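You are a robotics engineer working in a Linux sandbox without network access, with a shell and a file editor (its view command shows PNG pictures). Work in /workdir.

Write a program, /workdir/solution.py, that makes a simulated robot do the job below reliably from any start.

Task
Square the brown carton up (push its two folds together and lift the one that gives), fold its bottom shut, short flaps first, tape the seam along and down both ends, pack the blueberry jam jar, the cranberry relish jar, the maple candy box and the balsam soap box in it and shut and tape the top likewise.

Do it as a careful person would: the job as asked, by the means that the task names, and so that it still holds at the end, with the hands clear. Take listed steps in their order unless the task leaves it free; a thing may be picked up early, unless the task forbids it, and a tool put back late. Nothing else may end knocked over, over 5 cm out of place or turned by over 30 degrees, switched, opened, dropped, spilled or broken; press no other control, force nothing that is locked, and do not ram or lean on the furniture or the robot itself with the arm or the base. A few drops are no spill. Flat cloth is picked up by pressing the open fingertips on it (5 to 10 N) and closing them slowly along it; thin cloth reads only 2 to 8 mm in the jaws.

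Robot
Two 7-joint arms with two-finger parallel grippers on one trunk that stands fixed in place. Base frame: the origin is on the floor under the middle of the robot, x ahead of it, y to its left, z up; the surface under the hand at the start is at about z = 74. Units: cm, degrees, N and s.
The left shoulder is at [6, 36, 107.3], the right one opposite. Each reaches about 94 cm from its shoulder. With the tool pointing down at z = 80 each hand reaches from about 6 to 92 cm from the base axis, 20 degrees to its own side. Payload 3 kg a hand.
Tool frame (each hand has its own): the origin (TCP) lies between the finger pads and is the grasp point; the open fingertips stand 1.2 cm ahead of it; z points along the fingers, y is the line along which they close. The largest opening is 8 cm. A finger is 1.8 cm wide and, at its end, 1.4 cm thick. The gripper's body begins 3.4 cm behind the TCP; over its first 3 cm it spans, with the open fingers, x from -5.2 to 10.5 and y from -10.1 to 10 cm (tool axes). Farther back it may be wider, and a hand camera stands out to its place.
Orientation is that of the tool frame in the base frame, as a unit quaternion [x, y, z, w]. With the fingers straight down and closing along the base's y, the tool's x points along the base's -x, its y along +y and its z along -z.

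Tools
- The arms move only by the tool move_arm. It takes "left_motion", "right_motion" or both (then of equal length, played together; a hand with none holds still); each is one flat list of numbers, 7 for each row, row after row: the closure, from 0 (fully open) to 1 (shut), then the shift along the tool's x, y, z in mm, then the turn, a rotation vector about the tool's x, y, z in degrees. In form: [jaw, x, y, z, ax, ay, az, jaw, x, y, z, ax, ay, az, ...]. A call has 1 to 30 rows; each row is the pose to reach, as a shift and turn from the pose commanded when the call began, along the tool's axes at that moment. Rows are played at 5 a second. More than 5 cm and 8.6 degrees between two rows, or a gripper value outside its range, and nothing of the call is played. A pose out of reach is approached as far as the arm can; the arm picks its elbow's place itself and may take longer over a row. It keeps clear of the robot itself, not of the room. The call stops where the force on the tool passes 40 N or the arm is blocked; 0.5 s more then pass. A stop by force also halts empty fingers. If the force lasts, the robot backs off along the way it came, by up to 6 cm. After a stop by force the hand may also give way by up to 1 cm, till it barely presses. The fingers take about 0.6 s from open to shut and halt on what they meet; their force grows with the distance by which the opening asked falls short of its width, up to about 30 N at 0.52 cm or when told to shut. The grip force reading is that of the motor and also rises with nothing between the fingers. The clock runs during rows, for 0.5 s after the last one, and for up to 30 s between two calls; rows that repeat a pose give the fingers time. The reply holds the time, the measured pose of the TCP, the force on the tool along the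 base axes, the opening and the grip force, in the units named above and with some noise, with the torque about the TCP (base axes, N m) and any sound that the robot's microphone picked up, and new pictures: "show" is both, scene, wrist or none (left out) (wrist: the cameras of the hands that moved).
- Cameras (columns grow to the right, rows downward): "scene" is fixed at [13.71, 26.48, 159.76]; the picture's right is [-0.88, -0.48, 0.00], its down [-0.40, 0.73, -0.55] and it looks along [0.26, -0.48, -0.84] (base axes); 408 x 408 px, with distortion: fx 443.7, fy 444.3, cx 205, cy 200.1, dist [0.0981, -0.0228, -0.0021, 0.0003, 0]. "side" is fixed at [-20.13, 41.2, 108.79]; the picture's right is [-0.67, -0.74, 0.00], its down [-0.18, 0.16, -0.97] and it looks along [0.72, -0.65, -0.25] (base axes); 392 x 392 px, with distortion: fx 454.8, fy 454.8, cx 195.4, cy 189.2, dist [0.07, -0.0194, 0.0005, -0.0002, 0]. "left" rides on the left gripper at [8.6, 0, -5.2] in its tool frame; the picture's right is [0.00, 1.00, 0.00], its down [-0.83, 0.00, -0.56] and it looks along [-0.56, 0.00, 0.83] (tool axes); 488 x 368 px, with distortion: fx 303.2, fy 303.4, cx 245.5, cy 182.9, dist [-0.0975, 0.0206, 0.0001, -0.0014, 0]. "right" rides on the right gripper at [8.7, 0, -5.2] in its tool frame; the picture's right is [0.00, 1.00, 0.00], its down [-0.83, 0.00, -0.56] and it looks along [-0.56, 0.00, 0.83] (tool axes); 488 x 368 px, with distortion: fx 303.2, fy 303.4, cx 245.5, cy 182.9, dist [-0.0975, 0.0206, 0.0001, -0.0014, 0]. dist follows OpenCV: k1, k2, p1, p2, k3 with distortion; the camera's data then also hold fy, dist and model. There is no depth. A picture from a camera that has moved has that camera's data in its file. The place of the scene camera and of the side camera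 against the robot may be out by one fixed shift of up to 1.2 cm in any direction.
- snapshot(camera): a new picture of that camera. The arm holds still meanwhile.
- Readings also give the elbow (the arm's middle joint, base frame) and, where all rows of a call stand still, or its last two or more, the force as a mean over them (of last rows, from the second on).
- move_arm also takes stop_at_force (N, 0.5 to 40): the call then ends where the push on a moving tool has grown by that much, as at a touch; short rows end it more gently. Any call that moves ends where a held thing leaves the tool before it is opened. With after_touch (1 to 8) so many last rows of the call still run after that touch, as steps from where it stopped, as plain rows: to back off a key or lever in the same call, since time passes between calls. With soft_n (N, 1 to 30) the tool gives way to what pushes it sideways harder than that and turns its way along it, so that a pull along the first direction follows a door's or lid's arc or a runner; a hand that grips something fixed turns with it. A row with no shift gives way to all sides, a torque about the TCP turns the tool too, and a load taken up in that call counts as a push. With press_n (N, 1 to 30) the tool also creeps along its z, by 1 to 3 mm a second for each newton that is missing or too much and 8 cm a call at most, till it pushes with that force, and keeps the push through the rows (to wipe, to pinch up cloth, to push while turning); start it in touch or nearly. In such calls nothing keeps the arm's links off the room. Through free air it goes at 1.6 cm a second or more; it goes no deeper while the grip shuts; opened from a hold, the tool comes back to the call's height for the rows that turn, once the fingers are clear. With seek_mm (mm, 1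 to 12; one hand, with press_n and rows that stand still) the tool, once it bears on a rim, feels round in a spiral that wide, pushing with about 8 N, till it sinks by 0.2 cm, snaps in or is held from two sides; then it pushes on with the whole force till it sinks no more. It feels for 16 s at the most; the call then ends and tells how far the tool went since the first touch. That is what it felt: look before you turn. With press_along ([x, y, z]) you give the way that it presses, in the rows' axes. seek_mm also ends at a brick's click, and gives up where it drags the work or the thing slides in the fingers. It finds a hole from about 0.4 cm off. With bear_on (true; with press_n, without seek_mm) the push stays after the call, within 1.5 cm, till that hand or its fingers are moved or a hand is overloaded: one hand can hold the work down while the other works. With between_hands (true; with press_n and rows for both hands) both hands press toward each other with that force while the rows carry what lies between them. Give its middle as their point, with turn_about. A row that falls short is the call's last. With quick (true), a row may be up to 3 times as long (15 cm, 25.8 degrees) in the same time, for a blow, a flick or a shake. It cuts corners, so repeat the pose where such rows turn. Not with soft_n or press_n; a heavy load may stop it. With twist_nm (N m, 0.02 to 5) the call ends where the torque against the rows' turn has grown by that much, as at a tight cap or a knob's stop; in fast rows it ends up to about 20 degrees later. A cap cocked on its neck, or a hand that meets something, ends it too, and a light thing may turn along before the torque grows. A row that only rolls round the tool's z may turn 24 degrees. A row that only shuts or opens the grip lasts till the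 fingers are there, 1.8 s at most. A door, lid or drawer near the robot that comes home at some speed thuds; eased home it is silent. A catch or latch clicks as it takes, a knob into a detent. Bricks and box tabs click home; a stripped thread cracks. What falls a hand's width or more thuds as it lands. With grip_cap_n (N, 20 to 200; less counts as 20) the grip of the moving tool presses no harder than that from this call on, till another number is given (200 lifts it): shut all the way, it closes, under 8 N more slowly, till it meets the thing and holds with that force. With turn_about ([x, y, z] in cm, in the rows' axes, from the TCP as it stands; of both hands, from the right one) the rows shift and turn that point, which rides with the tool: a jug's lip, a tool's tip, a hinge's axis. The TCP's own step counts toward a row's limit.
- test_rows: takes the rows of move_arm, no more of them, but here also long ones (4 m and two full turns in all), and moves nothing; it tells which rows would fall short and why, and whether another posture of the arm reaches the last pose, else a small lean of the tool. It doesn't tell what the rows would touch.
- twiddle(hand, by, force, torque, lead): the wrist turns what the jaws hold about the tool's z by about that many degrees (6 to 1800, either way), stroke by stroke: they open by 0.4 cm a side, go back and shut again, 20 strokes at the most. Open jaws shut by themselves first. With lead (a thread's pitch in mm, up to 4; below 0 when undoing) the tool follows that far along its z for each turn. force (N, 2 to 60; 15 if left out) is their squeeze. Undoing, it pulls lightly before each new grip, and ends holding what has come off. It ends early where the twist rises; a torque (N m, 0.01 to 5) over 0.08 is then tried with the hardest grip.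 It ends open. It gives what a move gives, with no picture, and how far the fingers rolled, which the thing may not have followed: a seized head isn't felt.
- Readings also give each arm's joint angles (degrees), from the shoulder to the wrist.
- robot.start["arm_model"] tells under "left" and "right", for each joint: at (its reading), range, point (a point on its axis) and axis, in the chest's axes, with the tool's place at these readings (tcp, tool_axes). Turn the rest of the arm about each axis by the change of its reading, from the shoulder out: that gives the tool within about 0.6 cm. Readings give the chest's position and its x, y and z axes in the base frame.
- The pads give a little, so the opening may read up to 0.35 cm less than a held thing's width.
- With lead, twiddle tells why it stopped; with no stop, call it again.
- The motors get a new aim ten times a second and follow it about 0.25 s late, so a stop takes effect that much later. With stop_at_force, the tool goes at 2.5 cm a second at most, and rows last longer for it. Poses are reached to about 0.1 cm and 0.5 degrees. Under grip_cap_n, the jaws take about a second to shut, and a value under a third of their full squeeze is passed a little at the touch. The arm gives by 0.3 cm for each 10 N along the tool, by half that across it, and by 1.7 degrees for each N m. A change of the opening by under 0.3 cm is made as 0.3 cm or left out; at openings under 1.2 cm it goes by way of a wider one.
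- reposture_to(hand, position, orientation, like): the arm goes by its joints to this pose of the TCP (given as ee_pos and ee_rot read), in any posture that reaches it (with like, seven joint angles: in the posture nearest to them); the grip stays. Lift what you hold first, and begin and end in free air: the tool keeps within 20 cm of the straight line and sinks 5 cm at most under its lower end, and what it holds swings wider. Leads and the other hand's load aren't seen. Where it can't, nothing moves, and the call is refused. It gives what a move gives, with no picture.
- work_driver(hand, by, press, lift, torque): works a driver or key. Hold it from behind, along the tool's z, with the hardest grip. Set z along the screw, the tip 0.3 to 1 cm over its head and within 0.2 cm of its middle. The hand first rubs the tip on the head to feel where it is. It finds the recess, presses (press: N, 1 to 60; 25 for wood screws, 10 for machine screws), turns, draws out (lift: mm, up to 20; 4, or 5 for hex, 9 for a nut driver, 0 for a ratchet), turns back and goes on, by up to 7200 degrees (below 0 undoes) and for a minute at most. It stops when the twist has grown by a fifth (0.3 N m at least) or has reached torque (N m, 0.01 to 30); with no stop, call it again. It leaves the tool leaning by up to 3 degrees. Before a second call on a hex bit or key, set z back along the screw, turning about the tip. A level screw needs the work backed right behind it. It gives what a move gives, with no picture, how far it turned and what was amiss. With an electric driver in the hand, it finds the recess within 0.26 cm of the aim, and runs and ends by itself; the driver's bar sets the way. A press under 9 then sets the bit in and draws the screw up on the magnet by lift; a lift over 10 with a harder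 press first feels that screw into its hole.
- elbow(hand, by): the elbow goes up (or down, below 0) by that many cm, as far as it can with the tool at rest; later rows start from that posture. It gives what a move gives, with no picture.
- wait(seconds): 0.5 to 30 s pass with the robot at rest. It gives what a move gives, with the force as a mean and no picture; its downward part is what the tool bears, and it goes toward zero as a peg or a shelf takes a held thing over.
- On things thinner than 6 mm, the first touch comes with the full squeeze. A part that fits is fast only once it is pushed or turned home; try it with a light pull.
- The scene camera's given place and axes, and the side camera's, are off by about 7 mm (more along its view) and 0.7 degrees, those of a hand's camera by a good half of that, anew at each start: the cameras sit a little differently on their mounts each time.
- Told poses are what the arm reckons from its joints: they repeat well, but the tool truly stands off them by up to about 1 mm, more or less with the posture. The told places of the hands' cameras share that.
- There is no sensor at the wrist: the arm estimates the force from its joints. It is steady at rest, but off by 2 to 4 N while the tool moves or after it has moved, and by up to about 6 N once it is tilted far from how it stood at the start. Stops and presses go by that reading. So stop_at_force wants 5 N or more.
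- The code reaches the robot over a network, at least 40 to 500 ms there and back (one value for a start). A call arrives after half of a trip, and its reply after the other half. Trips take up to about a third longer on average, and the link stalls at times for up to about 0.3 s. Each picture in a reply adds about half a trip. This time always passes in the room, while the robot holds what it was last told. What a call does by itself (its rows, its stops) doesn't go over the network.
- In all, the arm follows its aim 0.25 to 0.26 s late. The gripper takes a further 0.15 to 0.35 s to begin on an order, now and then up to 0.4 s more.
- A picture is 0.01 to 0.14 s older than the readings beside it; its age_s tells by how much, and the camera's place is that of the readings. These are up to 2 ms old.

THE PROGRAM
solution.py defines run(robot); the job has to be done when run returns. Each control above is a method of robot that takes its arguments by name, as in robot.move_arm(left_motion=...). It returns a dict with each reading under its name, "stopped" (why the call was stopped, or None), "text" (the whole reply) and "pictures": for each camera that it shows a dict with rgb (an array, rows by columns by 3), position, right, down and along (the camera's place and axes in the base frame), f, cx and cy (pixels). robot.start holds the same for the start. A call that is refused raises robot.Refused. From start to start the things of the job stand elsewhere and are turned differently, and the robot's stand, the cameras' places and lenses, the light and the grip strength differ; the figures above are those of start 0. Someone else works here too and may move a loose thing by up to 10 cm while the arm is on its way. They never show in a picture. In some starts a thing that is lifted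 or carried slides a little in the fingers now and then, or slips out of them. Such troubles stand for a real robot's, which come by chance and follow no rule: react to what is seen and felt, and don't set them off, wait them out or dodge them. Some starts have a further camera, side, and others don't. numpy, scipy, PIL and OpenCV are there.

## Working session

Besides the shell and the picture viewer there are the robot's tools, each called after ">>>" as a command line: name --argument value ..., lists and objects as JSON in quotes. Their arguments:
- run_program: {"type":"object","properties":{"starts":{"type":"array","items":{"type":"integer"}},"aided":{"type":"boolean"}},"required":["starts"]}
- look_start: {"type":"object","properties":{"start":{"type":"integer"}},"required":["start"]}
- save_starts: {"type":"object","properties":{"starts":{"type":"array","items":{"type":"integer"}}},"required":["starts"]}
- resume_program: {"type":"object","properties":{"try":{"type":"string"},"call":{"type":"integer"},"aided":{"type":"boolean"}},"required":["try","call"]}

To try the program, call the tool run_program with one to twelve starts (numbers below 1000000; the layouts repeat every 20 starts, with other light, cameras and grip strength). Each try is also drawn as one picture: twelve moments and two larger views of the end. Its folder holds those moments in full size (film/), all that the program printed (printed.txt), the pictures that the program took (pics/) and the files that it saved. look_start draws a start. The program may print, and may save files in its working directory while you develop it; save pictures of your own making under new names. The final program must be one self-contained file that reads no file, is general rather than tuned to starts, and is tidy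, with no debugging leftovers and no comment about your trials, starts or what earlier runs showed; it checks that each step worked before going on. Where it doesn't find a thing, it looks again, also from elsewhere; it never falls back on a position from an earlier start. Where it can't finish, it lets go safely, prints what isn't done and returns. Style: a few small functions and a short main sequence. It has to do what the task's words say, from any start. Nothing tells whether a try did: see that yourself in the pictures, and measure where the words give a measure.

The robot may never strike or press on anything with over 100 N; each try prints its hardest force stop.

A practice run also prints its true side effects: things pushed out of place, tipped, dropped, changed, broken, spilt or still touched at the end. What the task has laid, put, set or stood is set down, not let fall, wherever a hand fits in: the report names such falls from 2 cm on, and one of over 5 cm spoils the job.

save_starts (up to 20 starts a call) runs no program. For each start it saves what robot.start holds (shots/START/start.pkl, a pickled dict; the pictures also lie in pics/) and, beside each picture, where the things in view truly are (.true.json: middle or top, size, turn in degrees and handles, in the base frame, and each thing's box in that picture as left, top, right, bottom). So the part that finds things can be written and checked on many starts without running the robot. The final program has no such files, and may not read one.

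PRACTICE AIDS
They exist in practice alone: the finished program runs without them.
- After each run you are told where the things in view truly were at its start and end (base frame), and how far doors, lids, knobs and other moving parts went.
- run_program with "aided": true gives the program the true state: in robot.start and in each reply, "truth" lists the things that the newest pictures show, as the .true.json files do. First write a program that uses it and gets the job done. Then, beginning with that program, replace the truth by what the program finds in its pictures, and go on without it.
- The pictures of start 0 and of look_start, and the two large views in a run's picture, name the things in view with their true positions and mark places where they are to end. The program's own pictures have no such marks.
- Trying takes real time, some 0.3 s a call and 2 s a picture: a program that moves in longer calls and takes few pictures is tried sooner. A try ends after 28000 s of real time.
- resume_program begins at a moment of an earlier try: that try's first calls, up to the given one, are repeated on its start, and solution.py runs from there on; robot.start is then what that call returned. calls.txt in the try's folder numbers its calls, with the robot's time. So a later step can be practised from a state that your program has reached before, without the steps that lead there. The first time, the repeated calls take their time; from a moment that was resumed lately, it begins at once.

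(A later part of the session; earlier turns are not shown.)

View /workdir/tmp/a.png

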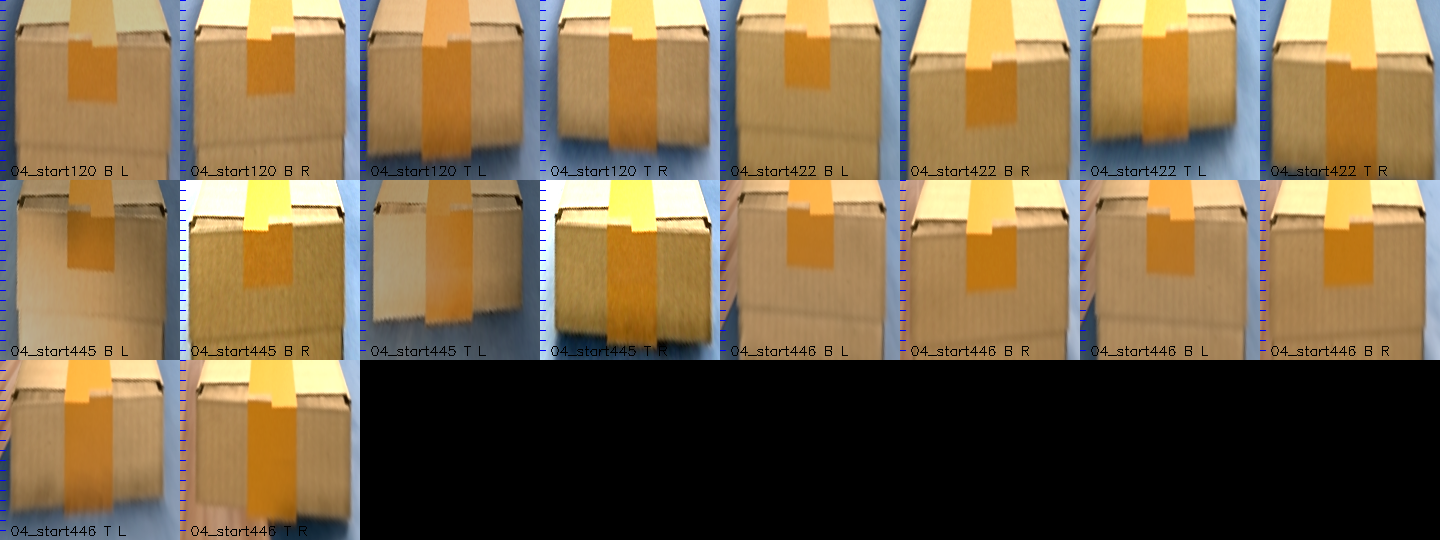

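```bash
cd /workdir; rm -rf src_104; cp -r src src_104; n=0; for d in runs/0{64,71,75,79,81,87,90,98,99}_* runs/10[0234]_*; do n=$((n+1)); s=$(grep -h slipped $d/printed.txt | sed -E 's/the ([a-z]+ [a-z]+).*/\1/' | tr '\n' ','); [ -n "$s" ] && echo "$(basename $d) $s $(tail -1 $d/printed.txt | cut -c1-40)"; done; echo $n; cat src/t10.py | head -40; cat src/p4.py
```

```text
064_start166 tape gun,tape gun, DONE
071_start113 maple candy,tape gun, DONE
071_start142 tape gun,tape gun,tape gun, DONE
075_start211 tape gun, Stopped: the tape gun cannot be taken up
075_start217 tape gun,tape gun, The carton is packed and taped at its bo
079_start307 tape gun, DONE
081_start312 tape gun, DONE
081_start313 cranberry relish, DONE
090_start403 tape gun, Stopped: the tape gun cannot be taken up
090_start405 balsam soap,tape gun, The carton is packed and taped at its bo
098_start406 tape gun, Stopped: left hand out of reach, approac
098_start407 tape gun, The carton is packed and taped at its bo
099_start415 tape gun, Stopped: the tape gun cannot be taken up
099_start416 tape gun, The carton is packed and taped at its bo
099_start421 tape gun, The carton is packed and taped at its bo
100_start414 tape gun, STOP 4 the tape gun cannot be taken up a
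100_start415 blueberry jam, DONE
102_start414 tape gun,balsam soap,balsam soap, DONE
102_start446 maple candy, DONE
103_start446 cranberry relish,balsam soap,balsam soap,balsam soap, DONE
104_start446 tape gun, DONE
98

def restore(robot):
    rig, scene = Rig(Spy(robot)), Scene(); RIG.append(rig); SC.append(scene)
    d = pickle.loads(zlib.decompress(base64.b64decode(BLOB))); CALLS[0] = d['calls']
    rig.aim = {h: Pose(*a) for h, a in d['aim'].items()}; rig.gains = d['gains']; rig.offset = d['offset']; scene.__dict__.update(d['scene'])
    return rig, scene
def run(robot):
    rig, scene = restore(robot)
    box = find_box(rig, scene, UPRIGHT, SPREAD, good=0.3); first = {n: looks(rig.seen, box, n) for n in GOODS}
    for name in GOODS:
        for n in (5, 9, 13, 16, 19):
            try:
                rig.rest('right')
                take(rig, scene, name, to_pack=True)
                grasp, goal = scene.grasp, packed_pose(Frame(scene.carton, UPRIGHT), name)
                between = Pose(at_height((grasp.p + goal.p) / 2, 95), pitched(80, 18))
                way = [Pose(at_height(grasp.p, 95), grasp.R), between, Pose(at_height(goal.p, 95), goal.R)]
                rows = rig.rows({'left': way}, 2.5, 6)['left']
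                rig.play({'left': rows[:n - 2] + [r._replace(jaw=0.1) for r in rows[n - 2:n + 1]]}, {})
                scene.held = None; rig.wait(3); rig.rest('left'); peek(rig); rig.view('left')
                log('DROP', name, n, len(rows), rows[n].p, truth_of(name))
            except Trouble as why:
                log('FAIL', name, why); break
        rig.rest('left'); box = find_box(rig, scene, UPRIGHT, SPREAD, good=0.3)
        log([round(float(abs(looks(rig.seen, box, n) - first[n]).sum(-1).mean()), 3) for n in GOODS])

# ---------------------------------------------------------------- setting the carton up

LYING = Shape(oblong(22.7, 26.3, 89.6), 'warm', 'not warm')     # squared, on its side
STANDING = Shape(oblong(22.7, 15.7, 100.2), 'warm', 'not warm')     # on end, all flaps straight


def sheet_route(scene):
    """Places through which the flat carton slides to where it is squared, short of what stands behind it."""
    goal = vec(max(46, scene.edge + 13), -24, -96, 0)
    behind = ~scene.free & (CELLS[..., 0] > max(scene.carton[0], scene.edge + 25))
    route = []
    for k in np.linspace(0, 1, 13)[1:]:
        place = scene.carton + (goal - scene.carton) * vec(k, k ** 0.7, k ** 1.5, 0)
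        while (cells_under(place, -19.5, 19.5, 14) & behind).any() and place[0] > scene.edge + 8:
            place[0] -= 0.5
        route.append(place)
    return route


def clear_room(rig, scene, route):
    """Puts aside what the carton or the hands would run into."""
    zone = np.any([cells_under(place, -19, 19, 13.5) for place in route], 0)
    again(put_aside, rig, scene, GUN, zone | cells_under(route[-1], 0, 26, 6) | work_zone(scene.work))
    zone |= cells_under(route[-1], -34, 0, 6) | cells_under(route[-1], -26, 0, 13)
    zone |= cells_under(scene.work, -21, 21, 24) | cells_under(scene.work, -29, 0, 16)
    for name in sorted(scene.others(GUN), key=lambda n: -scene.places[n][1]):
        again(put_aside, rig, scene, name, zone)


def view_sheet(rig, scene):
    rig.rest('left')
    for _ in range(3):
        place = find_sheet([from_above(rig, at_height(scene.carton, 118) - X * 2)], scene.carton, vec(12, 12, 35, 0))
        if place is None:
            rig.rest('right')
            place = find_sheet(survey(rig), *ANYWHERE)
            rig.rest('left')
        if place is None:
            break
        moved, scene.carton = norm((place - scene.carton)[:2]), place
        if moved < 3:
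            return
    raise Trouble('the flat carton is not in sight')


def slide(rig, way):
    """Presses both hands on the flat carton and slides it along a way, at whose end the hands stand abreast."""
    def pose(hand, place, height):
        yaw = place[2] - way[-1][2] - 80
        point = at_height(place, 75.9 + height) + heading(yaw) * 13.5 * SIDE[hand] + heading(yaw + 90) * np.clip(44 - way[0][0], 0, 6)
        return Pose(point, pitched(yaw + 180, 8 * (hand == 'left')), 0.5)

    rig.rest(*HANDS)
    rig.both(lambda h: [pose(h, way[0], 14), pose(h, way[0], 1.5)])
    rig.both(lambda h: [pose(h, way[0], -0.45)] * 2, step=0.6)
    rig.both(lambda h: [pose(h, place, -0.45) for place in way], step=1.2, swing=4)
    rig.both(lambda h: [pose(h, way[-1], 2), pose(h, way[-1], 16)])


def bring_sheet(rig, scene):
    """Brings the flat carton to where it is squared."""
    route = sheet_route(scene)
    for _ in range(6):
        rig.rest('right')
        for name in scene.others(GUN):
            scene.inspect(rig, name)
        clear_room(rig, scene, route)
        view_sheet(rig, scene)
        route = sheet_route(scene)
        if (abs(scene.carton - route[-1]) < vec(1.5, 1.5, 5, 1)).all():
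            return
        clear_room(rig, scene, route)
        way = [scene.carton] + [place for place in route if abs(place[2] - scene.carton[2]) < 36]
        slide(rig, way)
        scene.carton = way[-1]
    raise Trouble('the flat carton does not slide into place')


def left_fold_pose(sheet, angle, squeeze, lean):
    """The left fingertips against the lower fold, while the wall there stands at angle."""
    R = turn(sheet.t, -lean) @ pitched(sheet.place[2] + 180)
    height = 1.8 * sin(lean) - 0.1      # of the fingers' edge over the hinge
    if height > 0.35 * cos(angle):
        s = (height * cos(angle) - 0.35) / sin(angle)
    else:
        s = min(0, (0.35 * cos(angle) - height) * sin(lean) / cos(lean) - 0.35 * sin(angle))
    return Pose(sheet.at(-18.5 + squeeze + s, 0, height + 0.35) - R @ vec(-0.9, 0, 1.2), R, 0.15)


def right_fold_pose(sheet, angle, squeeze, press=0):
    """The right fingertips in the notch of the fold that rises, while its wall stands at angle."""
    R = turn(sheet.t, 6) @ pitched(sheet.place[2] + 180)
    z = 0.35 + 15 * sin(angle) + max(0, -0.35 * cos(angle)) - press
    return Pose(sheet.at(3.5 + 15 * cos(angle) - squeeze, 0, z) - R @ vec(0.9, 0, 1.2), R, 0.15)


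def open_sheet(rig, sheet):
    """Pushes the two folds together, lifts the one that gives, and bends it past square since it springs back."""
    def follow(steps, step):
        rig.move({'left': [left_fold_pose(sheet, angle, squeeze, lean) for angle, squeeze, lean, _ in steps],
                  'right': [right_fold_pose(sheet, angle, squeeze, press) for angle, squeeze, _, press in steps]}, step=step)

    rig.move({'left': [raised(left_fold_pose(sheet, 2, -1, 3), 12)], 'right': [raised(right_fold_pose(sheet, 2, -1), 12)]})
    follow([(2, -1, 3, 0)], 2)
    follow([(2, 1, 3, 0)] * 3, 0.5)
    follow([(10, 0.9, 3, 0), (15, 0.6, 3, 0), (20, 0.4, 3, 0), (20, 0.4, 3, 0)], 0.6)
    follow([(30, 0.3, 3, 0), (40, 0.2, 8, 0.05), (50, 0.15, 17, 0.1), (60, 0.15, 24, 0.1), (70, 0.1, 30, 0.15),
            (80, 0.1, 30, 0.2), (88, 0.1, 30, 0.5), (90, 0, 30, 0.8)], 0.8)
    rig.go('left', rig.here('left', Z * 2 - sheet.u * 1.5), rig.here('left', Z * 14 - sheet.u * 5), step=1.5)
    rig.go('right', *[right_fold_pose(sheet, angle, 0, min(0.8, 2.6 - angle / 60)) for angle in range(90, 136, 5)], step=0.9)
    rig.wait(8)
    rig.go('right', *[right_fold_pose(sheet, angle, 0, 0.1) for angle in range(130, 84, -5)], step=0.9)
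    rig.go('right', rig.here('right', Z + sheet.u * 2), rig.here('right', Z * 8 + sheet.u * 6), step=1.5)


def share_on_table(scene, view, points):
    """The share of these points that is seen against the table, and not against the floor."""
    rays = points - view.eye
    return np.mean(view.eye[0] + rays[:, 0] * (TABLE - view.eye[2]) / rays[:, 2] > scene.edge)


def locate(rig, scene, shape, guess, shear=0, good=0.6):
    """The carton's place, seen from straight above it, or None if it has not this shape."""
    z = min(shape.outline[0, 2] + 36, 131)
    for shift in (vec(-4.5, 0, 0), vec(-5, 4, 0), vec(0, -3, 2)):
        view = from_above(rig, at_height(guess, z) + shift)
        place, score = fit([view], shape, guess, vec(12, 12, 30, shear))
        if score > good * max(0.6, share_on_table(scene, view, placed(shape.outline, place)[0])):
            if norm((place - guess)[:2]) < 4:
                return place
            guess = place


def square_up(rig, scene):
    """Opens the flat carton into a tube, which lies on its side."""
    for _ in range(3):
        bring_sheet(rig, scene)
        sheet = Frame(scene.carton, TABLE)
        try:
            open_sheet(rig, sheet)
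        except Trouble as why:
            print('squaring is tried again:', why)
            rig.both(lambda h: [rig.here(h, Z + sheet.u * SIDE[h] * 2), rig.here(h, Z * 16 + sheet.u * SIDE[h] * 5)])
        rig.rest('left')
        place = locate(rig, scene, LYING, vec(*sheet.at(-6.2, 0)[:2], scene.carton[2], 0), good=0.55)
        still_flat = fit([rig.seen], SHEET, scene.carton, vec(3, 3, 10, 0))[1] > 0.56
        if place is not None and not still_flat:
            scene.carton = place
            return
    raise Trouble('the carton does not open')


def tip_up(rig, box, end):
    """Takes the lying carton by a short bottom flap and tips it up to stand at end."""
    middle = box.at(-0.3, 0, 7.85)
    grip = Pose(box.at(-11.5, -11.8, 12.3), pitched(box.place[2] + 90, 60), 0.65)
    before = grip._replace(p=grip.p - grip.R[:, 2] * 5)

    def tipped(angle, lift):
        spin = turn(box.u, -angle)
        centre = at_height(middle[:2] + (end - middle[:2]) * angle / 90, TABLE + 7.85 * cos(angle) + 13.2 * sin(angle) + lift)
        return Pose(centre + spin @ (grip.p - middle), spin @ grip.R)

    rig.rest('right')
    rig.swing('left', raised(before, 10), (25, 17, 54, 135, -88, 72, -45))
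    rig.go('left', before)
    rig.go('left', grip, step=1)
    rig.jaws(['left'], 1)
    if rig.opening('left') > 0.15:
        rig.attempt({'left': [tipped(angle, 0.4) for angle in range(0, 91, 10)] + [tipped(90, 0)]}, step=1.5, swing=5)
    rig.jaws(['left'], 0.7)
    p, R, _ = rig.aim['left']
    rig.attempt({'left': [Pose(p + Z * 8, turn(box.u, 30) @ R) if p[2] > 96 else Pose(p - R[:, 2] * 5)]}, step=2)
    rig.rest('left')


def stand_up(rig, scene):
    """Stands the carton bottom up."""
    for _ in range(3):
        lying = scene.carton
        end = vec(max(scene.work[0], scene.edge + 12), lying[1])
        tip_up(rig, Frame(lying, TABLE), end)
        scene.carton = locate(rig, scene, STANDING, vec(*end, lying[2] + 8, -16), shear=25)
        if scene.carton is not None:
            return
        scene.carton = locate(rig, scene, LYING, lying, good=0.55)
        if scene.carton is None:
            break
    raise Trouble('the carton does not stand on end')


def pinch_pose(place, hand, z, jaw=None):
    """A hand over the middle of a short flap of the standing carton."""
    across = heading(place[2] + place[3])
    return Pose(Frame(place, z).at(11 * SIDE[hand], 0) + across * 0.17 * SIDE[hand], pitched(place[2] + place[3] - 90), jaw)


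def true_up(rig, scene):
    """Carries the standing carton by its short flaps to the work place and makes its corners square."""
    goal = scene.work
    for _ in range(4):
        place = scene.carton
        rig.both(lambda h: [pinch_pose(place, h, 109, 0.55), pinch_pose(place, h, 103)])
        if not rig.attempt({h: [pinch_pose(place, h, 98.3)] for h in HANDS}, step=1, stop_at_force=12):
            rig.jaws(HANDS, 1)
            beyond = goal - vec(0, 0, 0, np.clip(place[3] * 0.5 + np.sign(place[3]) * 5, -14, 14))
            way = [place + (beyond - place) * k for k in np.linspace(0, 1, 6)] + [beyond, goal]
            rig.attempt({h: [pinch_pose(p, h, 98.8) for p in way] + [pinch_pose(goal, h, 98.3)] for h in HANDS}, step=1.5, swing=5)
            rig.jaws(HANDS, 0.55)
        between = (rig.aim['left'].p + rig.aim['right'].p) / 2
        rig.both(lambda h: [rig.here(h, Z * 6)])
        rig.rest('left')
        scene.carton = locate(rig, scene, STANDING, vec(*between[:2], goal[2], 0), shear=25)
        if scene.carton is None:
            break
        if (abs(scene.carton - goal) < vec(1.5, 2, 5, 3)).all():
            return
    raise Trouble('the carton does not stand square')
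```

```bash
cd /workdir; cat mkf.sh; ./mkf.sh; wc solution.py; diff -rq src src_104; grep -n -i -E "DEV|debug|trial|start [0-9]|run [0-9]|truth" solution.py | head -20
```

```text
#!/bin/bash
# final build
cd /workdir; cat src/p[0-7].py | grep -v "^ *DEV(" > solution.py
cd tmp && python3 -c "import sys; sys.path.insert(0,'..'); import solution"; python3 -m pyflakes ../solution.py; wc -l ../solution.py; md5sum ../solution.py
1476 ../solution.py
71fe20c63c82564d4563ef9ee637cfc7  ../solution.py
 1476  9178 68799 solution.py
python3.13: No module named pyflakes
```

```bash
cd /workdir; sed -n 1,520p solution.py
```

```text
"""Sets a flat carton up, tapes its bottom, packs four goods in it and tapes its top.

Units are cm, degrees and N, in the robot's base frame.
"""
from collections import namedtuple
from contextlib import suppress
from itertools import zip_longest

import cv2
import numpy as np
from scipy import ndimage
from scipy.spatial.transform import Rotation

X, Y, Z = np.eye(3)
HANDS = ('left', 'right')
SIDE = {'left': -1, 'right': 1}     # the end of the carton that each hand works at
TABLE = 74.0


class Trouble(Exception):
    """A step did not work."""


class Slip(Trouble):
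    """What was carried has slid in the fingers, or has left them and fallen."""

    def __init__(self, name, fallen):
        super().__init__(f'the {name} slipped')
        self.name, self.fallen = name, fallen


# ---------------------------------------------------------------- geometry

def vec(*values):
    return np.array(values, float)


def sin(angle):
    return np.sin(np.radians(angle))


def cos(angle):
    return np.cos(np.radians(angle))


def wrap(angle, period=360):
    return (angle + period / 2) % period - period / 2


def norm(v):
    return float(np.linalg.norm(v))


def heading(yaw):
    return vec(cos(yaw), sin(yaw), 0)


def at_height(point, z):
    return vec(point[0], point[1], z)


def turn(axis, angle):
    return Rotation.from_rotvec(axis / norm(axis) * np.radians(angle)).as_matrix()


def rotvec(R):
    return np.degrees(Rotation.from_matrix(R).as_rotvec())


def tool_axes(z, x):
    """The orientation with the fingers along z and the camera's side toward x."""
    z = z / norm(z)
    y = np.cross(z, x)
    y /= norm(y)
    return np.column_stack([np.cross(y, z), y, z])


def pitched(yaw, pitch=0):
    """Fingers down, the camera's side toward yaw and raised by pitch."""
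    return tool_axes(heading(yaw) * sin(pitch) - Z * cos(pitch), heading(yaw))


class Frame:
    """A carton's frame: s runs along it from its left end to its right, v across it away from the robot."""

    def __init__(self, place, z):
        self.place, self.z = place, z
        self.u, self.t = heading(place[2]), heading(place[2] + 90)

    def at(self, s, v, z=0):
        return at_height(self.place, self.z + z) + self.u * s + self.t * v


# ---------------------------------------------------------------- vision

class View:
    """A picture with its camera and its colour masks."""

    def __init__(self, picture, gains, offset):
        self.axes = np.column_stack([picture[k] for k in ('right', 'down', 'along')])
        self.eye = vec(*picture['position']) + self.axes @ offset
        self.focal = vec(picture['f'], picture['fy'])
        self.middle = vec(picture['cx'], picture['cy'])
        self.dist = vec(*picture['dist'])
        rgb = cv2.GaussianBlur((picture['rgb'] * gains / 255).astype(np.float32), (0, 0), 0.8)
        hue, sat, light = cv2.split(cv2.cvtColor(rgb, cv2.COLOR_RGB2HSV))
        hue, self.sat, self.light = (hue + 60) % 360 - 60, sat, light
        self.tint = rgb / (rgb.sum(-1, keepdims=True) + 0.01)
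        masks = {'warm': (hue > 11) & (hue < 80) & (sat > 0.05),
                 'red': (hue > -35) & (hue < 14) & (sat > np.where(light > 0.9, 0.13, 0.22)) & (sat * light > 0.04),
                 'green': (hue > 65) & (hue < 182) & (sat > 0.1)}
        masks['gold'] = masks['warm'] | (rgb[..., :2].min(-1) > 0.85)       # glare bleaches it
        masks['tape'] = masks['warm'] & (sat > 0.3)
        masks = {k: cv2.morphologyEx(m.astype(np.float32), cv2.MORPH_CLOSE, np.ones((5, 5)))
                 for k, m in masks.items()}
        masks['table'] = ((hue > 178) & (hue < 280) & (sat > 0.06) & (light > 0.12)).astype(np.float32)
        masks.update({'not ' + k: 1 - m for k, m in masks.items()})
        rows, columns = np.indices(hue.shape)
        fingers = (rows - self.middle[1] > 0.2 * self.focal[1]) & (abs(columns - self.middle[0]) > 0.3 * self.focal[0])
        masks['bare'] = masks['table'] * ~fingers
        self.masks = {k: cv2.GaussianBlur(m, (0, 0), 1.5) for k, m in masks.items()}

    def pixels(self, points):
        local = (points - self.eye) @ self.axes
        flat = np.clip(local[..., :2] / np.maximum(local[..., 2:], 1e-3), -1.5, 1.5)
        x, y = flat[..., 0], flat[..., 1]
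        k1, k2, p1, p2, k3 = self.dist
        r = x * x + y * y
        gain = 1 + r * (k1 + r * (k2 + r * k3))
        bent = np.stack([x * gain + 2 * p1 * x * y + p2 * (r + 2 * x * x),
                         y * gain + 2 * p2 * x * y + p1 * (r + 2 * y * y)], -1)
        return (bent * self.focal + self.middle).astype(np.float32)

    def sample(self, image, points):
        """The image's values at a table of points in space; 0 outside the picture."""
        return cv2.remap(image, self.pixels(points), None, cv2.INTER_LINEAR)


def white_balance(picture):
    """Colour gains that take most of a camera's cast out, judged by the blue table top."""
    rgb = cv2.blur(picture['rgb'], (5, 5)).reshape(-1, 3) + 1.0
    rgb = rgb[rgb.max(1) > 60]
    blue = rgb[:, 2] / rgb[:, 0]
    table = np.median(rgb[blue > np.quantile(blue, 0.7)], 0)
    return (vec(0.8, 1, 1.22) * table[1] / table) ** 0.6


# An outline has rows of x, y, z and the outward normal's x, y, in the thing's own frame.
Shape = namedtuple('Shape', 'outline colour around')


def disc(radius, z, x=0, y=0):
    return np.array([(x + radius * cos(a), y + radius * sin(a), z, cos(a), sin(a)) for a in range(0, 360, 15)])


def oblong(length, width, z, x=0, y=0):
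    ends = [(x + s * length / 2, y + k * width, z, s, 0) for s in (-1, 1) for k in np.linspace(-0.4, 0.4, 7)]
    sides = [(x + k * length, y + s * width / 2, z, 0, s) for s in (-1, 1) for k in np.linspace(-0.44, 0.44, 9)]
    return np.array(ends + sides)


def placed(points, places):
    """Points of a thing in the base frame, for each place (x, y, yaw, shear)."""
    x, y, yaw, shear = np.atleast_2d(places).T[:, :, None]
    u = np.stack([cos(yaw), sin(yaw), 0 * yaw], -1)
    v = np.stack([-sin(yaw + shear), cos(yaw + shear), 0 * yaw], -1)
    return np.stack([x, y, 0 * x], -1) + u * points[:, :1] + v * points[:, 1:2] + Z * points[:, 2:3]


def match(views, shape, places, margin=0.5):
    """For each place, the share of the outline that has the thing's colour inside and its surroundings' outside."""
    points, step = shape.outline[:, :3], np.c_[shape.outline[:, 3:], np.zeros(len(shape.outline))] * margin
    inside, outside = placed(points - step, places), placed(points + step, places)
    seen = [v.sample(v.masks[shape.colour], inside) * v.sample(v.masks[shape.around], outside) for v in views]
    return np.max(seen, 0).mean(1)


def fit(views, shape, guess, spread, taken=(), slack=0.8, coarse=3):
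    """The place within about spread of guess, and off the taken points, that matches best, and its match."""
    random = np.random.default_rng(0)
    size = np.abs(shape.outline[:, :2]).max()
    places = guess + random.uniform(-1, 1, (12000, 4)) * spread
    for margin in np.geomspace(min(size / 2, coarse), slack / 2, 10):
        score = match(views, shape, places, margin)
        for point in taken:
            score[np.hypot(*(places[:, :2] - point[:2]).T) < 4.5] = 0
        best = places[np.argsort(-score)[:40]]
        scatter = np.minimum(spread, vec(1, 1, 60 / size, 60 / size) * margin)
        places = best.repeat(25, 0) + random.normal(size=(1000, 4)) * scatter * random.random((1000, 1)) ** 2
    return best[0], match(views, shape, best[0], slack)[0]


# ---------------------------------------------------------------- the arms

# A pose of a tool; what is left out stays as it is.
Pose = namedtuple('Pose', 'p R jaw', defaults=(None, None, None))
CAMERA = vec(8.65, 0, -5.2)         # a wrist camera's place in its tool's frame
ASIDE = {'left': vec(46, 22, 110), 'right': vec(46, -56, 110)}
ELBOW_UP = {'left': (20, 15, 10, 115, 0, 65, 0), 'right': (-20, -15, -10, 115, 0, 65, 0)}


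def raised(pose, by):
    return pose._replace(p=pose.p + Z * by)


def blend(a, b, share):
    """The pose at that share of the way from a to b."""
    spin = Rotation.from_rotvec(np.radians(rotvec(a.R.T @ b.R)) * share).as_matrix()
    return Pose(a.p + (b.p - a.p) * share, a.R @ spin, a.jaw + (b.jaw - a.jaw) * share)


def azimuth(hand, point):
    """The direction from the hand's shoulder to a point."""
    return np.degrees(np.arctan2(point[1] + 36 * SIDE[hand], point[0] - 6))


def reach(hand, points):
    """The level distances from the hand's shoulder to points."""
    return np.hypot(points[..., 0] - 6, points[..., 1] + 36 * SIDE[hand])


def camera_at(eye, yaw=180, pitch=34):
    """The pose that puts the wrist camera at eye; with this pitch it looks straight down."""
    R = pitched(yaw, pitch)
    return Pose(eye - R @ CAMERA, R, 0)


def from_above(rig, eye):
    return rig.look('right', eye, azimuth('right', eye) + 150)


class Rig:
    """Moves the two tools through poses in the base frame and takes pictures with them."""

    def __init__(self, robot):
        self.robot, self.state = robot, robot.start
        self.aim = {h: self.measured(h, 0) for h in HANDS}
        self.gains, self.offset = {}, {h: np.zeros(3) for h in HANDS}
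        self.seen, self.heard = None, ''

    def measured(self, hand, jaw):
        return Pose(vec(*self.state[hand + '_ee_pos']), Rotation.from_quat(self.state[hand + '_ee_rot']).as_matrix(), jaw)

    def force(self, hand):
        return vec(*self.state[hand + '_contact_force'])

    def opening(self, hand):
        return self.state[hand + '_opening']

    def rows(self, ways, step, swing):
        """Cuts the hands' ways into rows of at most step cm and swing degrees, in time with each other."""
        rows = {h: [self.aim[h]] for h in ways}
        for goals in zip_longest(*ways.values(), fillvalue=Pose()):
            legs = {h: (rows[h][-1], Pose(*(a if b is None else b for a, b in zip(rows[h][-1], goal))))
                    for h, goal in zip(ways, goals)}
            count = 1 + int(max(max(norm(b.p - a.p) / step, norm(rotvec(a.R.T @ b.R)) / swing) for a, b in legs.values()))
            for h, (a, b) in legs.items():
                rows[h] += [blend(a, b, k / count) for k in range(1, count + 1)]
        return {h: r[1:] for h, r in rows.items()}

    def play(self, rows, options):
        """Plays up to 30 rows. Returns why they were not carried out in full, or None."""
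        motions = {}
        for h, poses in rows.items():
            p, R, _ = self.aim[h]
            motions[h + '_motion'] = [float(v) for q in poses for v in (q.jaw, *(R.T @ (q.p - p) * 10), *rotvec(R.T @ q.R))]
        try:
            self.state = self.robot.move_arm(**motions, **options)
        except self.robot.Refused as why:
            return f'a move was refused: {why}'
        self.aim.update({h: poses[-1] for h, poses in rows.items()})
        lines = self.state['text'].split('\n')
        self.heard += ''.join(line for line in lines if line.startswith('heard'))
        problem = self.state['stopped']
        for h in HANDS:
            now = self.measured(h, self.aim[h].jaw)
            short = [line for line in lines if line.startswith(h + ' hand out of reach')]
            if short and (norm(now.p - self.aim[h].p) > 1 or norm(rotvec(now.R.T @ self.aim[h].R)) > 5):
                problem = problem or short[0]
            if short or (self.state['stopped'] and (h in rows or 'measured' in self.state['stopped'])):
                self.aim[h] = now
        return problem

    def attempt(self, ways, step=3.5, swing=8, **options):
        """Moves the hands along their ways. Returns why they did not get to the end, or None."""
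        rows = self.rows(ways, step, swing)
        for first in range(0, len(rows[next(iter(ways))]), 30):
            problem = self.play({h: r[first:first + 30] for h, r in rows.items()}, options)
            if problem:
                return problem

    def move(self, ways, **options):
        problem = self.attempt(ways, **options)
        if problem:
            raise Trouble(problem)

    def go(self, hand, *way, **options):
        self.move({hand: way}, **options)

    def both(self, way, **options):
        """Moves both hands, each along way(hand)."""
        self.move({h: way(h) for h in HANDS}, **options)

    def here(self, hand, shift):
        return Pose(self.aim[hand].p + shift)

    def jaws(self, hands, jaw, force=200):
        for h in hands:
            self.aim[h] = self.aim[h]._replace(jaw=jaw)
        self.move({h: [Pose()] * 6 for h in hands}, grip_cap_n=force)

    def wait(self, seconds):
        self.state = self.robot.wait(seconds=seconds)

    def swing(self, hand, pose, like=None):
        """Takes a hand through free air to a pose, by its joints and into a good posture; from higher up if need be."""
        for _ in range(4):
            with suppress(self.robot.Refused):
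                self.state = self.robot.reposture_to(hand=hand, position=pose.p.tolist(), like=list(like or ELBOW_UP[hand]),
                                                     orientation=Rotation.from_matrix(pose.R).as_quat().tolist())
                break
            self.attempt({hand: [self.here(hand, vec(1, 0, 5))]})
        else:
            raise Trouble(f'the {hand} arm finds no way')
        self.aim[hand] = self.measured(hand, self.aim[hand].jaw)
        if self.state['stopped']:
            raise Trouble(self.state['stopped'])

    def resting(self, hand):
        return norm(self.aim[hand].p - ASIDE[hand]) < 0.5

    def rest(self, *hands):
        """Lifts hands over all things and puts them aside."""
        hands = [h for h in hands if not self.resting(h)]
        lifts = {h: [Pose(at_height(self.aim[h].p, max(self.aim[h].p[2], 107)))] for h in hands}
        problem = lifts and self.attempt(lifts, step=4.5)
        if problem and min(self.aim[h].p[2] for h in hands) < (103 if self.state['stopped'] else 93):
            raise Trouble(problem)
        for h in hands:
            self.swing(h, Pose(ASIDE[h], pitched(180)))

    def view(self, hand):
        picture = self.robot.snapshot(camera=hand)['pictures'][hand]
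        if hand not in self.gains:
            self.gains[hand] = white_balance(picture)
        self.seen = View(picture, self.gains[hand], self.offset[hand])
        return self.seen

    def look(self, hand, eye, yaw=180, pitch=34):
        """A picture from eye, or from as near to it as the arm gets."""
        self.attempt({hand: [camera_at(eye, yaw, pitch)]}, step=4.5)
        return self.view(hand)


# ---------------------------------------------------------------- the things on the table

# discs (x, y, radius) cover a thing's footprint; width is where it is gripped.
Thing = namedtuple('Thing', 'shape discs top length width hand')
GUN = 'tape gun'
THINGS = {
    GUN: Thing(Shape(np.r_[disc(3.6, 79.7, 3.65, 0.9), oblong(13, 2.2, 78, -8.8, -1.8)], 'red', 'not red'),
               vec((3.65, 0.9, 5.4), (13, -4, 2.6), (-14, -1.8, 1.6), (-10, -1.8, 1.6), (-5, -1.8, 1.6)), 79.8, 30.7, 2.2, 'right'),
    'maple candy box': Thing(Shape(oblong(9, 5, 77), 'warm', 'bare'), vec((-2.2, 0, 3), (2.2, 0, 3)), 77, 9, 5, 'left'),
    'balsam soap box': Thing(Shape(oblong(7.5, 4.8, 77), 'green', 'bare'), vec((-1.5, 0, 2.9), (1.5, 0, 2.9)), 77, 7.5, 4.8, 'left'),
    'cranberry relish jar': Thing(Shape(disc(2.7, 79.6), 'red', 'bare'), vec((0, 0, 2.7)), 79.6, 5.2, 5.2, 'left'),
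    'blueberry jam jar': Thing(Shape(disc(2.7, 79.6), 'gold', 'bare'), vec((0, 0, 2.7)), 79.6, 5.2, 5.2, 'left'),
}
SHEET = Shape(oblong(37.2, 26.3, 74.9), 'warm', 'table')
ANYWHERE = vec(52, -15, 0, 0), vec(30, 58, 180, 0)
NEARBY = vec(13, 13, 180, 0)
# The table's plane in cells of 1 cm.
CELLS = np.stack(np.meshgrid(np.arange(10., 95), np.arange(-90., 55), [TABLE], indexing='ij'), -1)[:, :, 0]


def cells_under(place, first, last, half_width):
    frame = Frame(place, TABLE)
    s, v = ((CELLS - frame.at(0, 0)) @ axis for axis in (frame.u, frame.t))
    return (s > first) & (s < last) & (abs(v) < half_width)


def cells_near(name, place, margin):
    discs = THINGS[name].discs
    gaps = np.linalg.norm((CELLS[:, :, None] - placed(discs, place)[0])[..., :2], axis=-1) - discs[:, 2]
    return gaps.min(-1) < margin


def room(cells, name, places):
    """How far a thing at each of these places stays from the marked cells."""
    discs = THINGS[name].discs
    index = np.moveaxis(placed(discs, places) - CELLS[0, 0], -1, 0)[:2]
    return (ndimage.map_coordinates(ndimage.distance_transform_edt(~cells), index, order=1) - discs[:, 2]).min(1)


def survey(rig, hands=HANDS):
    """Pictures of the whole table."""
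    views = []
    for x, pitch in ((44, 34), (54, 14)):
        rig.attempt({h: [camera_at(vec(x, {'left': 10, 'right': -44}[h], 120), 180, pitch)] for h in hands}, step=4.5)
        views += [rig.view(h) for h in hands]
    return views


def find_sheet(views, guess, spread):
    """The flat carton's place, with the slots of its upper layer toward its left end, or None."""
    place, score = fit(views, SHEET, guess, spread)
    grid = np.array([(s, v, 74.8) for v in (-11, -9, -7, 7, 9, 11) for s in np.arange(-5, -2, 0.1)])
    dark = []
    for flip in (0, 180):
        light = [v.sample(v.light, placed(grid, place + vec(0, 0, flip, 0))).reshape(6, -1) for v in views]
        dark.append(np.median(np.vstack([1 - (a.min(1) + 0.01) / (np.median(a, 1) + 0.01) for a in light]), 1).max())
    place[2] = wrap(place[2] + 180 * np.argmax(dark) + 90) - 90
    return place if score > 0.4 else None


class Scene:
    """What is known of the table and the things on it."""

    def __init__(self):
        self.places = {}            # of the gun and the goods
        self.carton = self.work = None      # the carton's place, and where it is folded and taped
        self.edge = self.free = None        # the table's near edge and its bare cells
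        self.held = self.grasp = None       # what is carried, and the pose in which it was gripped
        self.gun_home = None        # where the gun belongs, while it is elsewhere

    def others(self, name):
        return {other: place for other, place in self.places.items() if other != name}

    def taken(self, name):
        return [point for other, place in self.others(name).items() for point in placed(THINGS[other].discs, place)[0]]

    def search(self, rig, name, views=()):
        """Finds a thing anywhere on the table, from new viewpoints where these views do not show it."""
        hand = THINGS[name].hand
        for eye in (None, vec(46, 20, 118), vec(62, 4, 118), vec(38, 0, 118), vec(60, 26, 118)):
            if eye is not None:
                eye = eye if hand == 'left' else vec(eye[0], -eye[1] - 36, eye[2])
                views = [rig.look(hand, eye, azimuth(hand, eye) + 120)]
            if views:
                place, score = fit(views, THINGS[name].shape, *ANYWHERE, self.taken(name), slack=1.2)
                if score > 0.6:
                    self.places[name] = place
                    return
        raise Trouble(f'the {name} is not in sight')

    def inspect(self, rig, name, bearing=100):
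        """Looks straight down at a thing, following it if it has been moved. Returns the view."""
        thing, from_aside = THINGS[name], False
        for _ in range(6):
            guess = self.places[name]
            eye = Frame(guess, 105).at(-8 * from_aside, -3 * from_aside)
            view = rig.look(thing.hand, eye, azimuth(thing.hand, eye) + bearing)
            place, score = fit([view], thing.shape, guess, NEARBY, self.taken(name))
            if score < 0.6:
                from_aside = not from_aside         # glare can bleach its top
                if not from_aside:
                    self.search(rig, name)
                continue
            self.places[name] = place
            if norm((place - guess)[:2]) < 3:
                return view
        raise Trouble(f'the {name} is not to be made out')

    def calibrate(self, rig, name):
        """Finds how far a wrist camera is out sideways, by seeing one thing from two directions."""
        hand = THINGS[name].hand
        for _ in range(3):
            seen = [(self.inspect(rig, name, bearing).axes[:2, :2], self.places[name][:2]) for bearing in (140, 60)]
            error = np.linalg.solve(seen[0][0] - seen[1][0], seen[0][1] - seen[1][1])
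            if norm(error) < 1.3:
                rig.offset[hand][:2] -= error
                self.places[name][:2] -= seen[1][0] @ error
                return
        raise Trouble(f'the {hand} camera sees the {name} in two places')


def look_round(rig, scene):
    """Finds the things, maps the table and chooses the work place."""
    rig.rest(*HANDS)
    views = survey(rig)
    scene.carton = find_sheet(views, *ANYWHERE)
    if scene.carton is None:
        views += [rig.look(h, vec(50, -18 * SIDE[h] - 10, 126), 150) for h in HANDS]
        scene.carton = find_sheet(views, *ANYWHERE)
    if scene.carton is None:
        raise Trouble('the flat carton is not in sight')
    for name in THINGS:
        scene.search(rig, name, views)
    bare = np.max([v.sample(v.masks['bare'], CELLS) for v in views], 0) > 0.5
    bare |= cells_under(scene.carton, -19, 19, 13.5) & (bare.sum(1) > 25)[:, None]
    scene.edge = CELLS[np.flatnonzero(bare[:45].sum(1) < 30).max(initial=0), 0, 0] + 0.5
    for name, place in scene.places.items():
        bare |= cells_near(name, place, 2.5)
    scene.free = ndimage.binary_closing(bare, iterations=2) & (CELLS[..., 0] > scene.edge)
    scene.calibrate(rig, GUN)
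    scene.calibrate(rig, min(scene.others(GUN), key=lambda name: norm(scene.places[name][:2] - (45, 15))))
    scene.work = work_place(scene.edge)


def work_place(edge):
    """Where both arms reach the standing carton well, clear of the table's edge and of each other."""
    return vec(42.3, -25, -111, 0) + max(0, edge - 36.8) * vec(1, -1, -1.4, 0)


def work_zone(place):
    """The room that the carton's flaps need, the hands at its ends, and the wrist that takes the gun up beside it."""
    return cells_under(place, -19, 19, 15) | cells_under(place, 0, 27, 4) | cells_under(vec(42, place[1], -90), 0, 22, 21)


# ---------------------------------------------------------------- taking and setting down

def grasps(name, place, to_pack):
    """Ways to grip a thing. Goods for packing are held so that the hand need not go deep into the carton."""
    thing = THINGS[name]
    if name == GUN:
        return [Pose(Frame(place, 76.7).at(-4.5, -1.8), pitched(place[2] + 180, -15), 0.4)]
    if 'jar' in name:
        return [Pose(at_height(place, 78.7), pitched(azimuth('left', place) + a, 18), 0) for a in (80, 50, 110, 20, 140)]
    yaws = sorted((place[2], place[2] + 180), key=lambda yaw: abs(wrap(yaw - azimuth('left', place) - 125)))
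    back, pitch = (thing.length / 2 - 0.7, 35) if to_pack else (0, 0)
    return [Pose(at_height(place, 76.9) - heading(yaw) * back, pitched(yaw, pitch), 1 - (thing.width + 1.7) / 8) for yaw in yaws]
```

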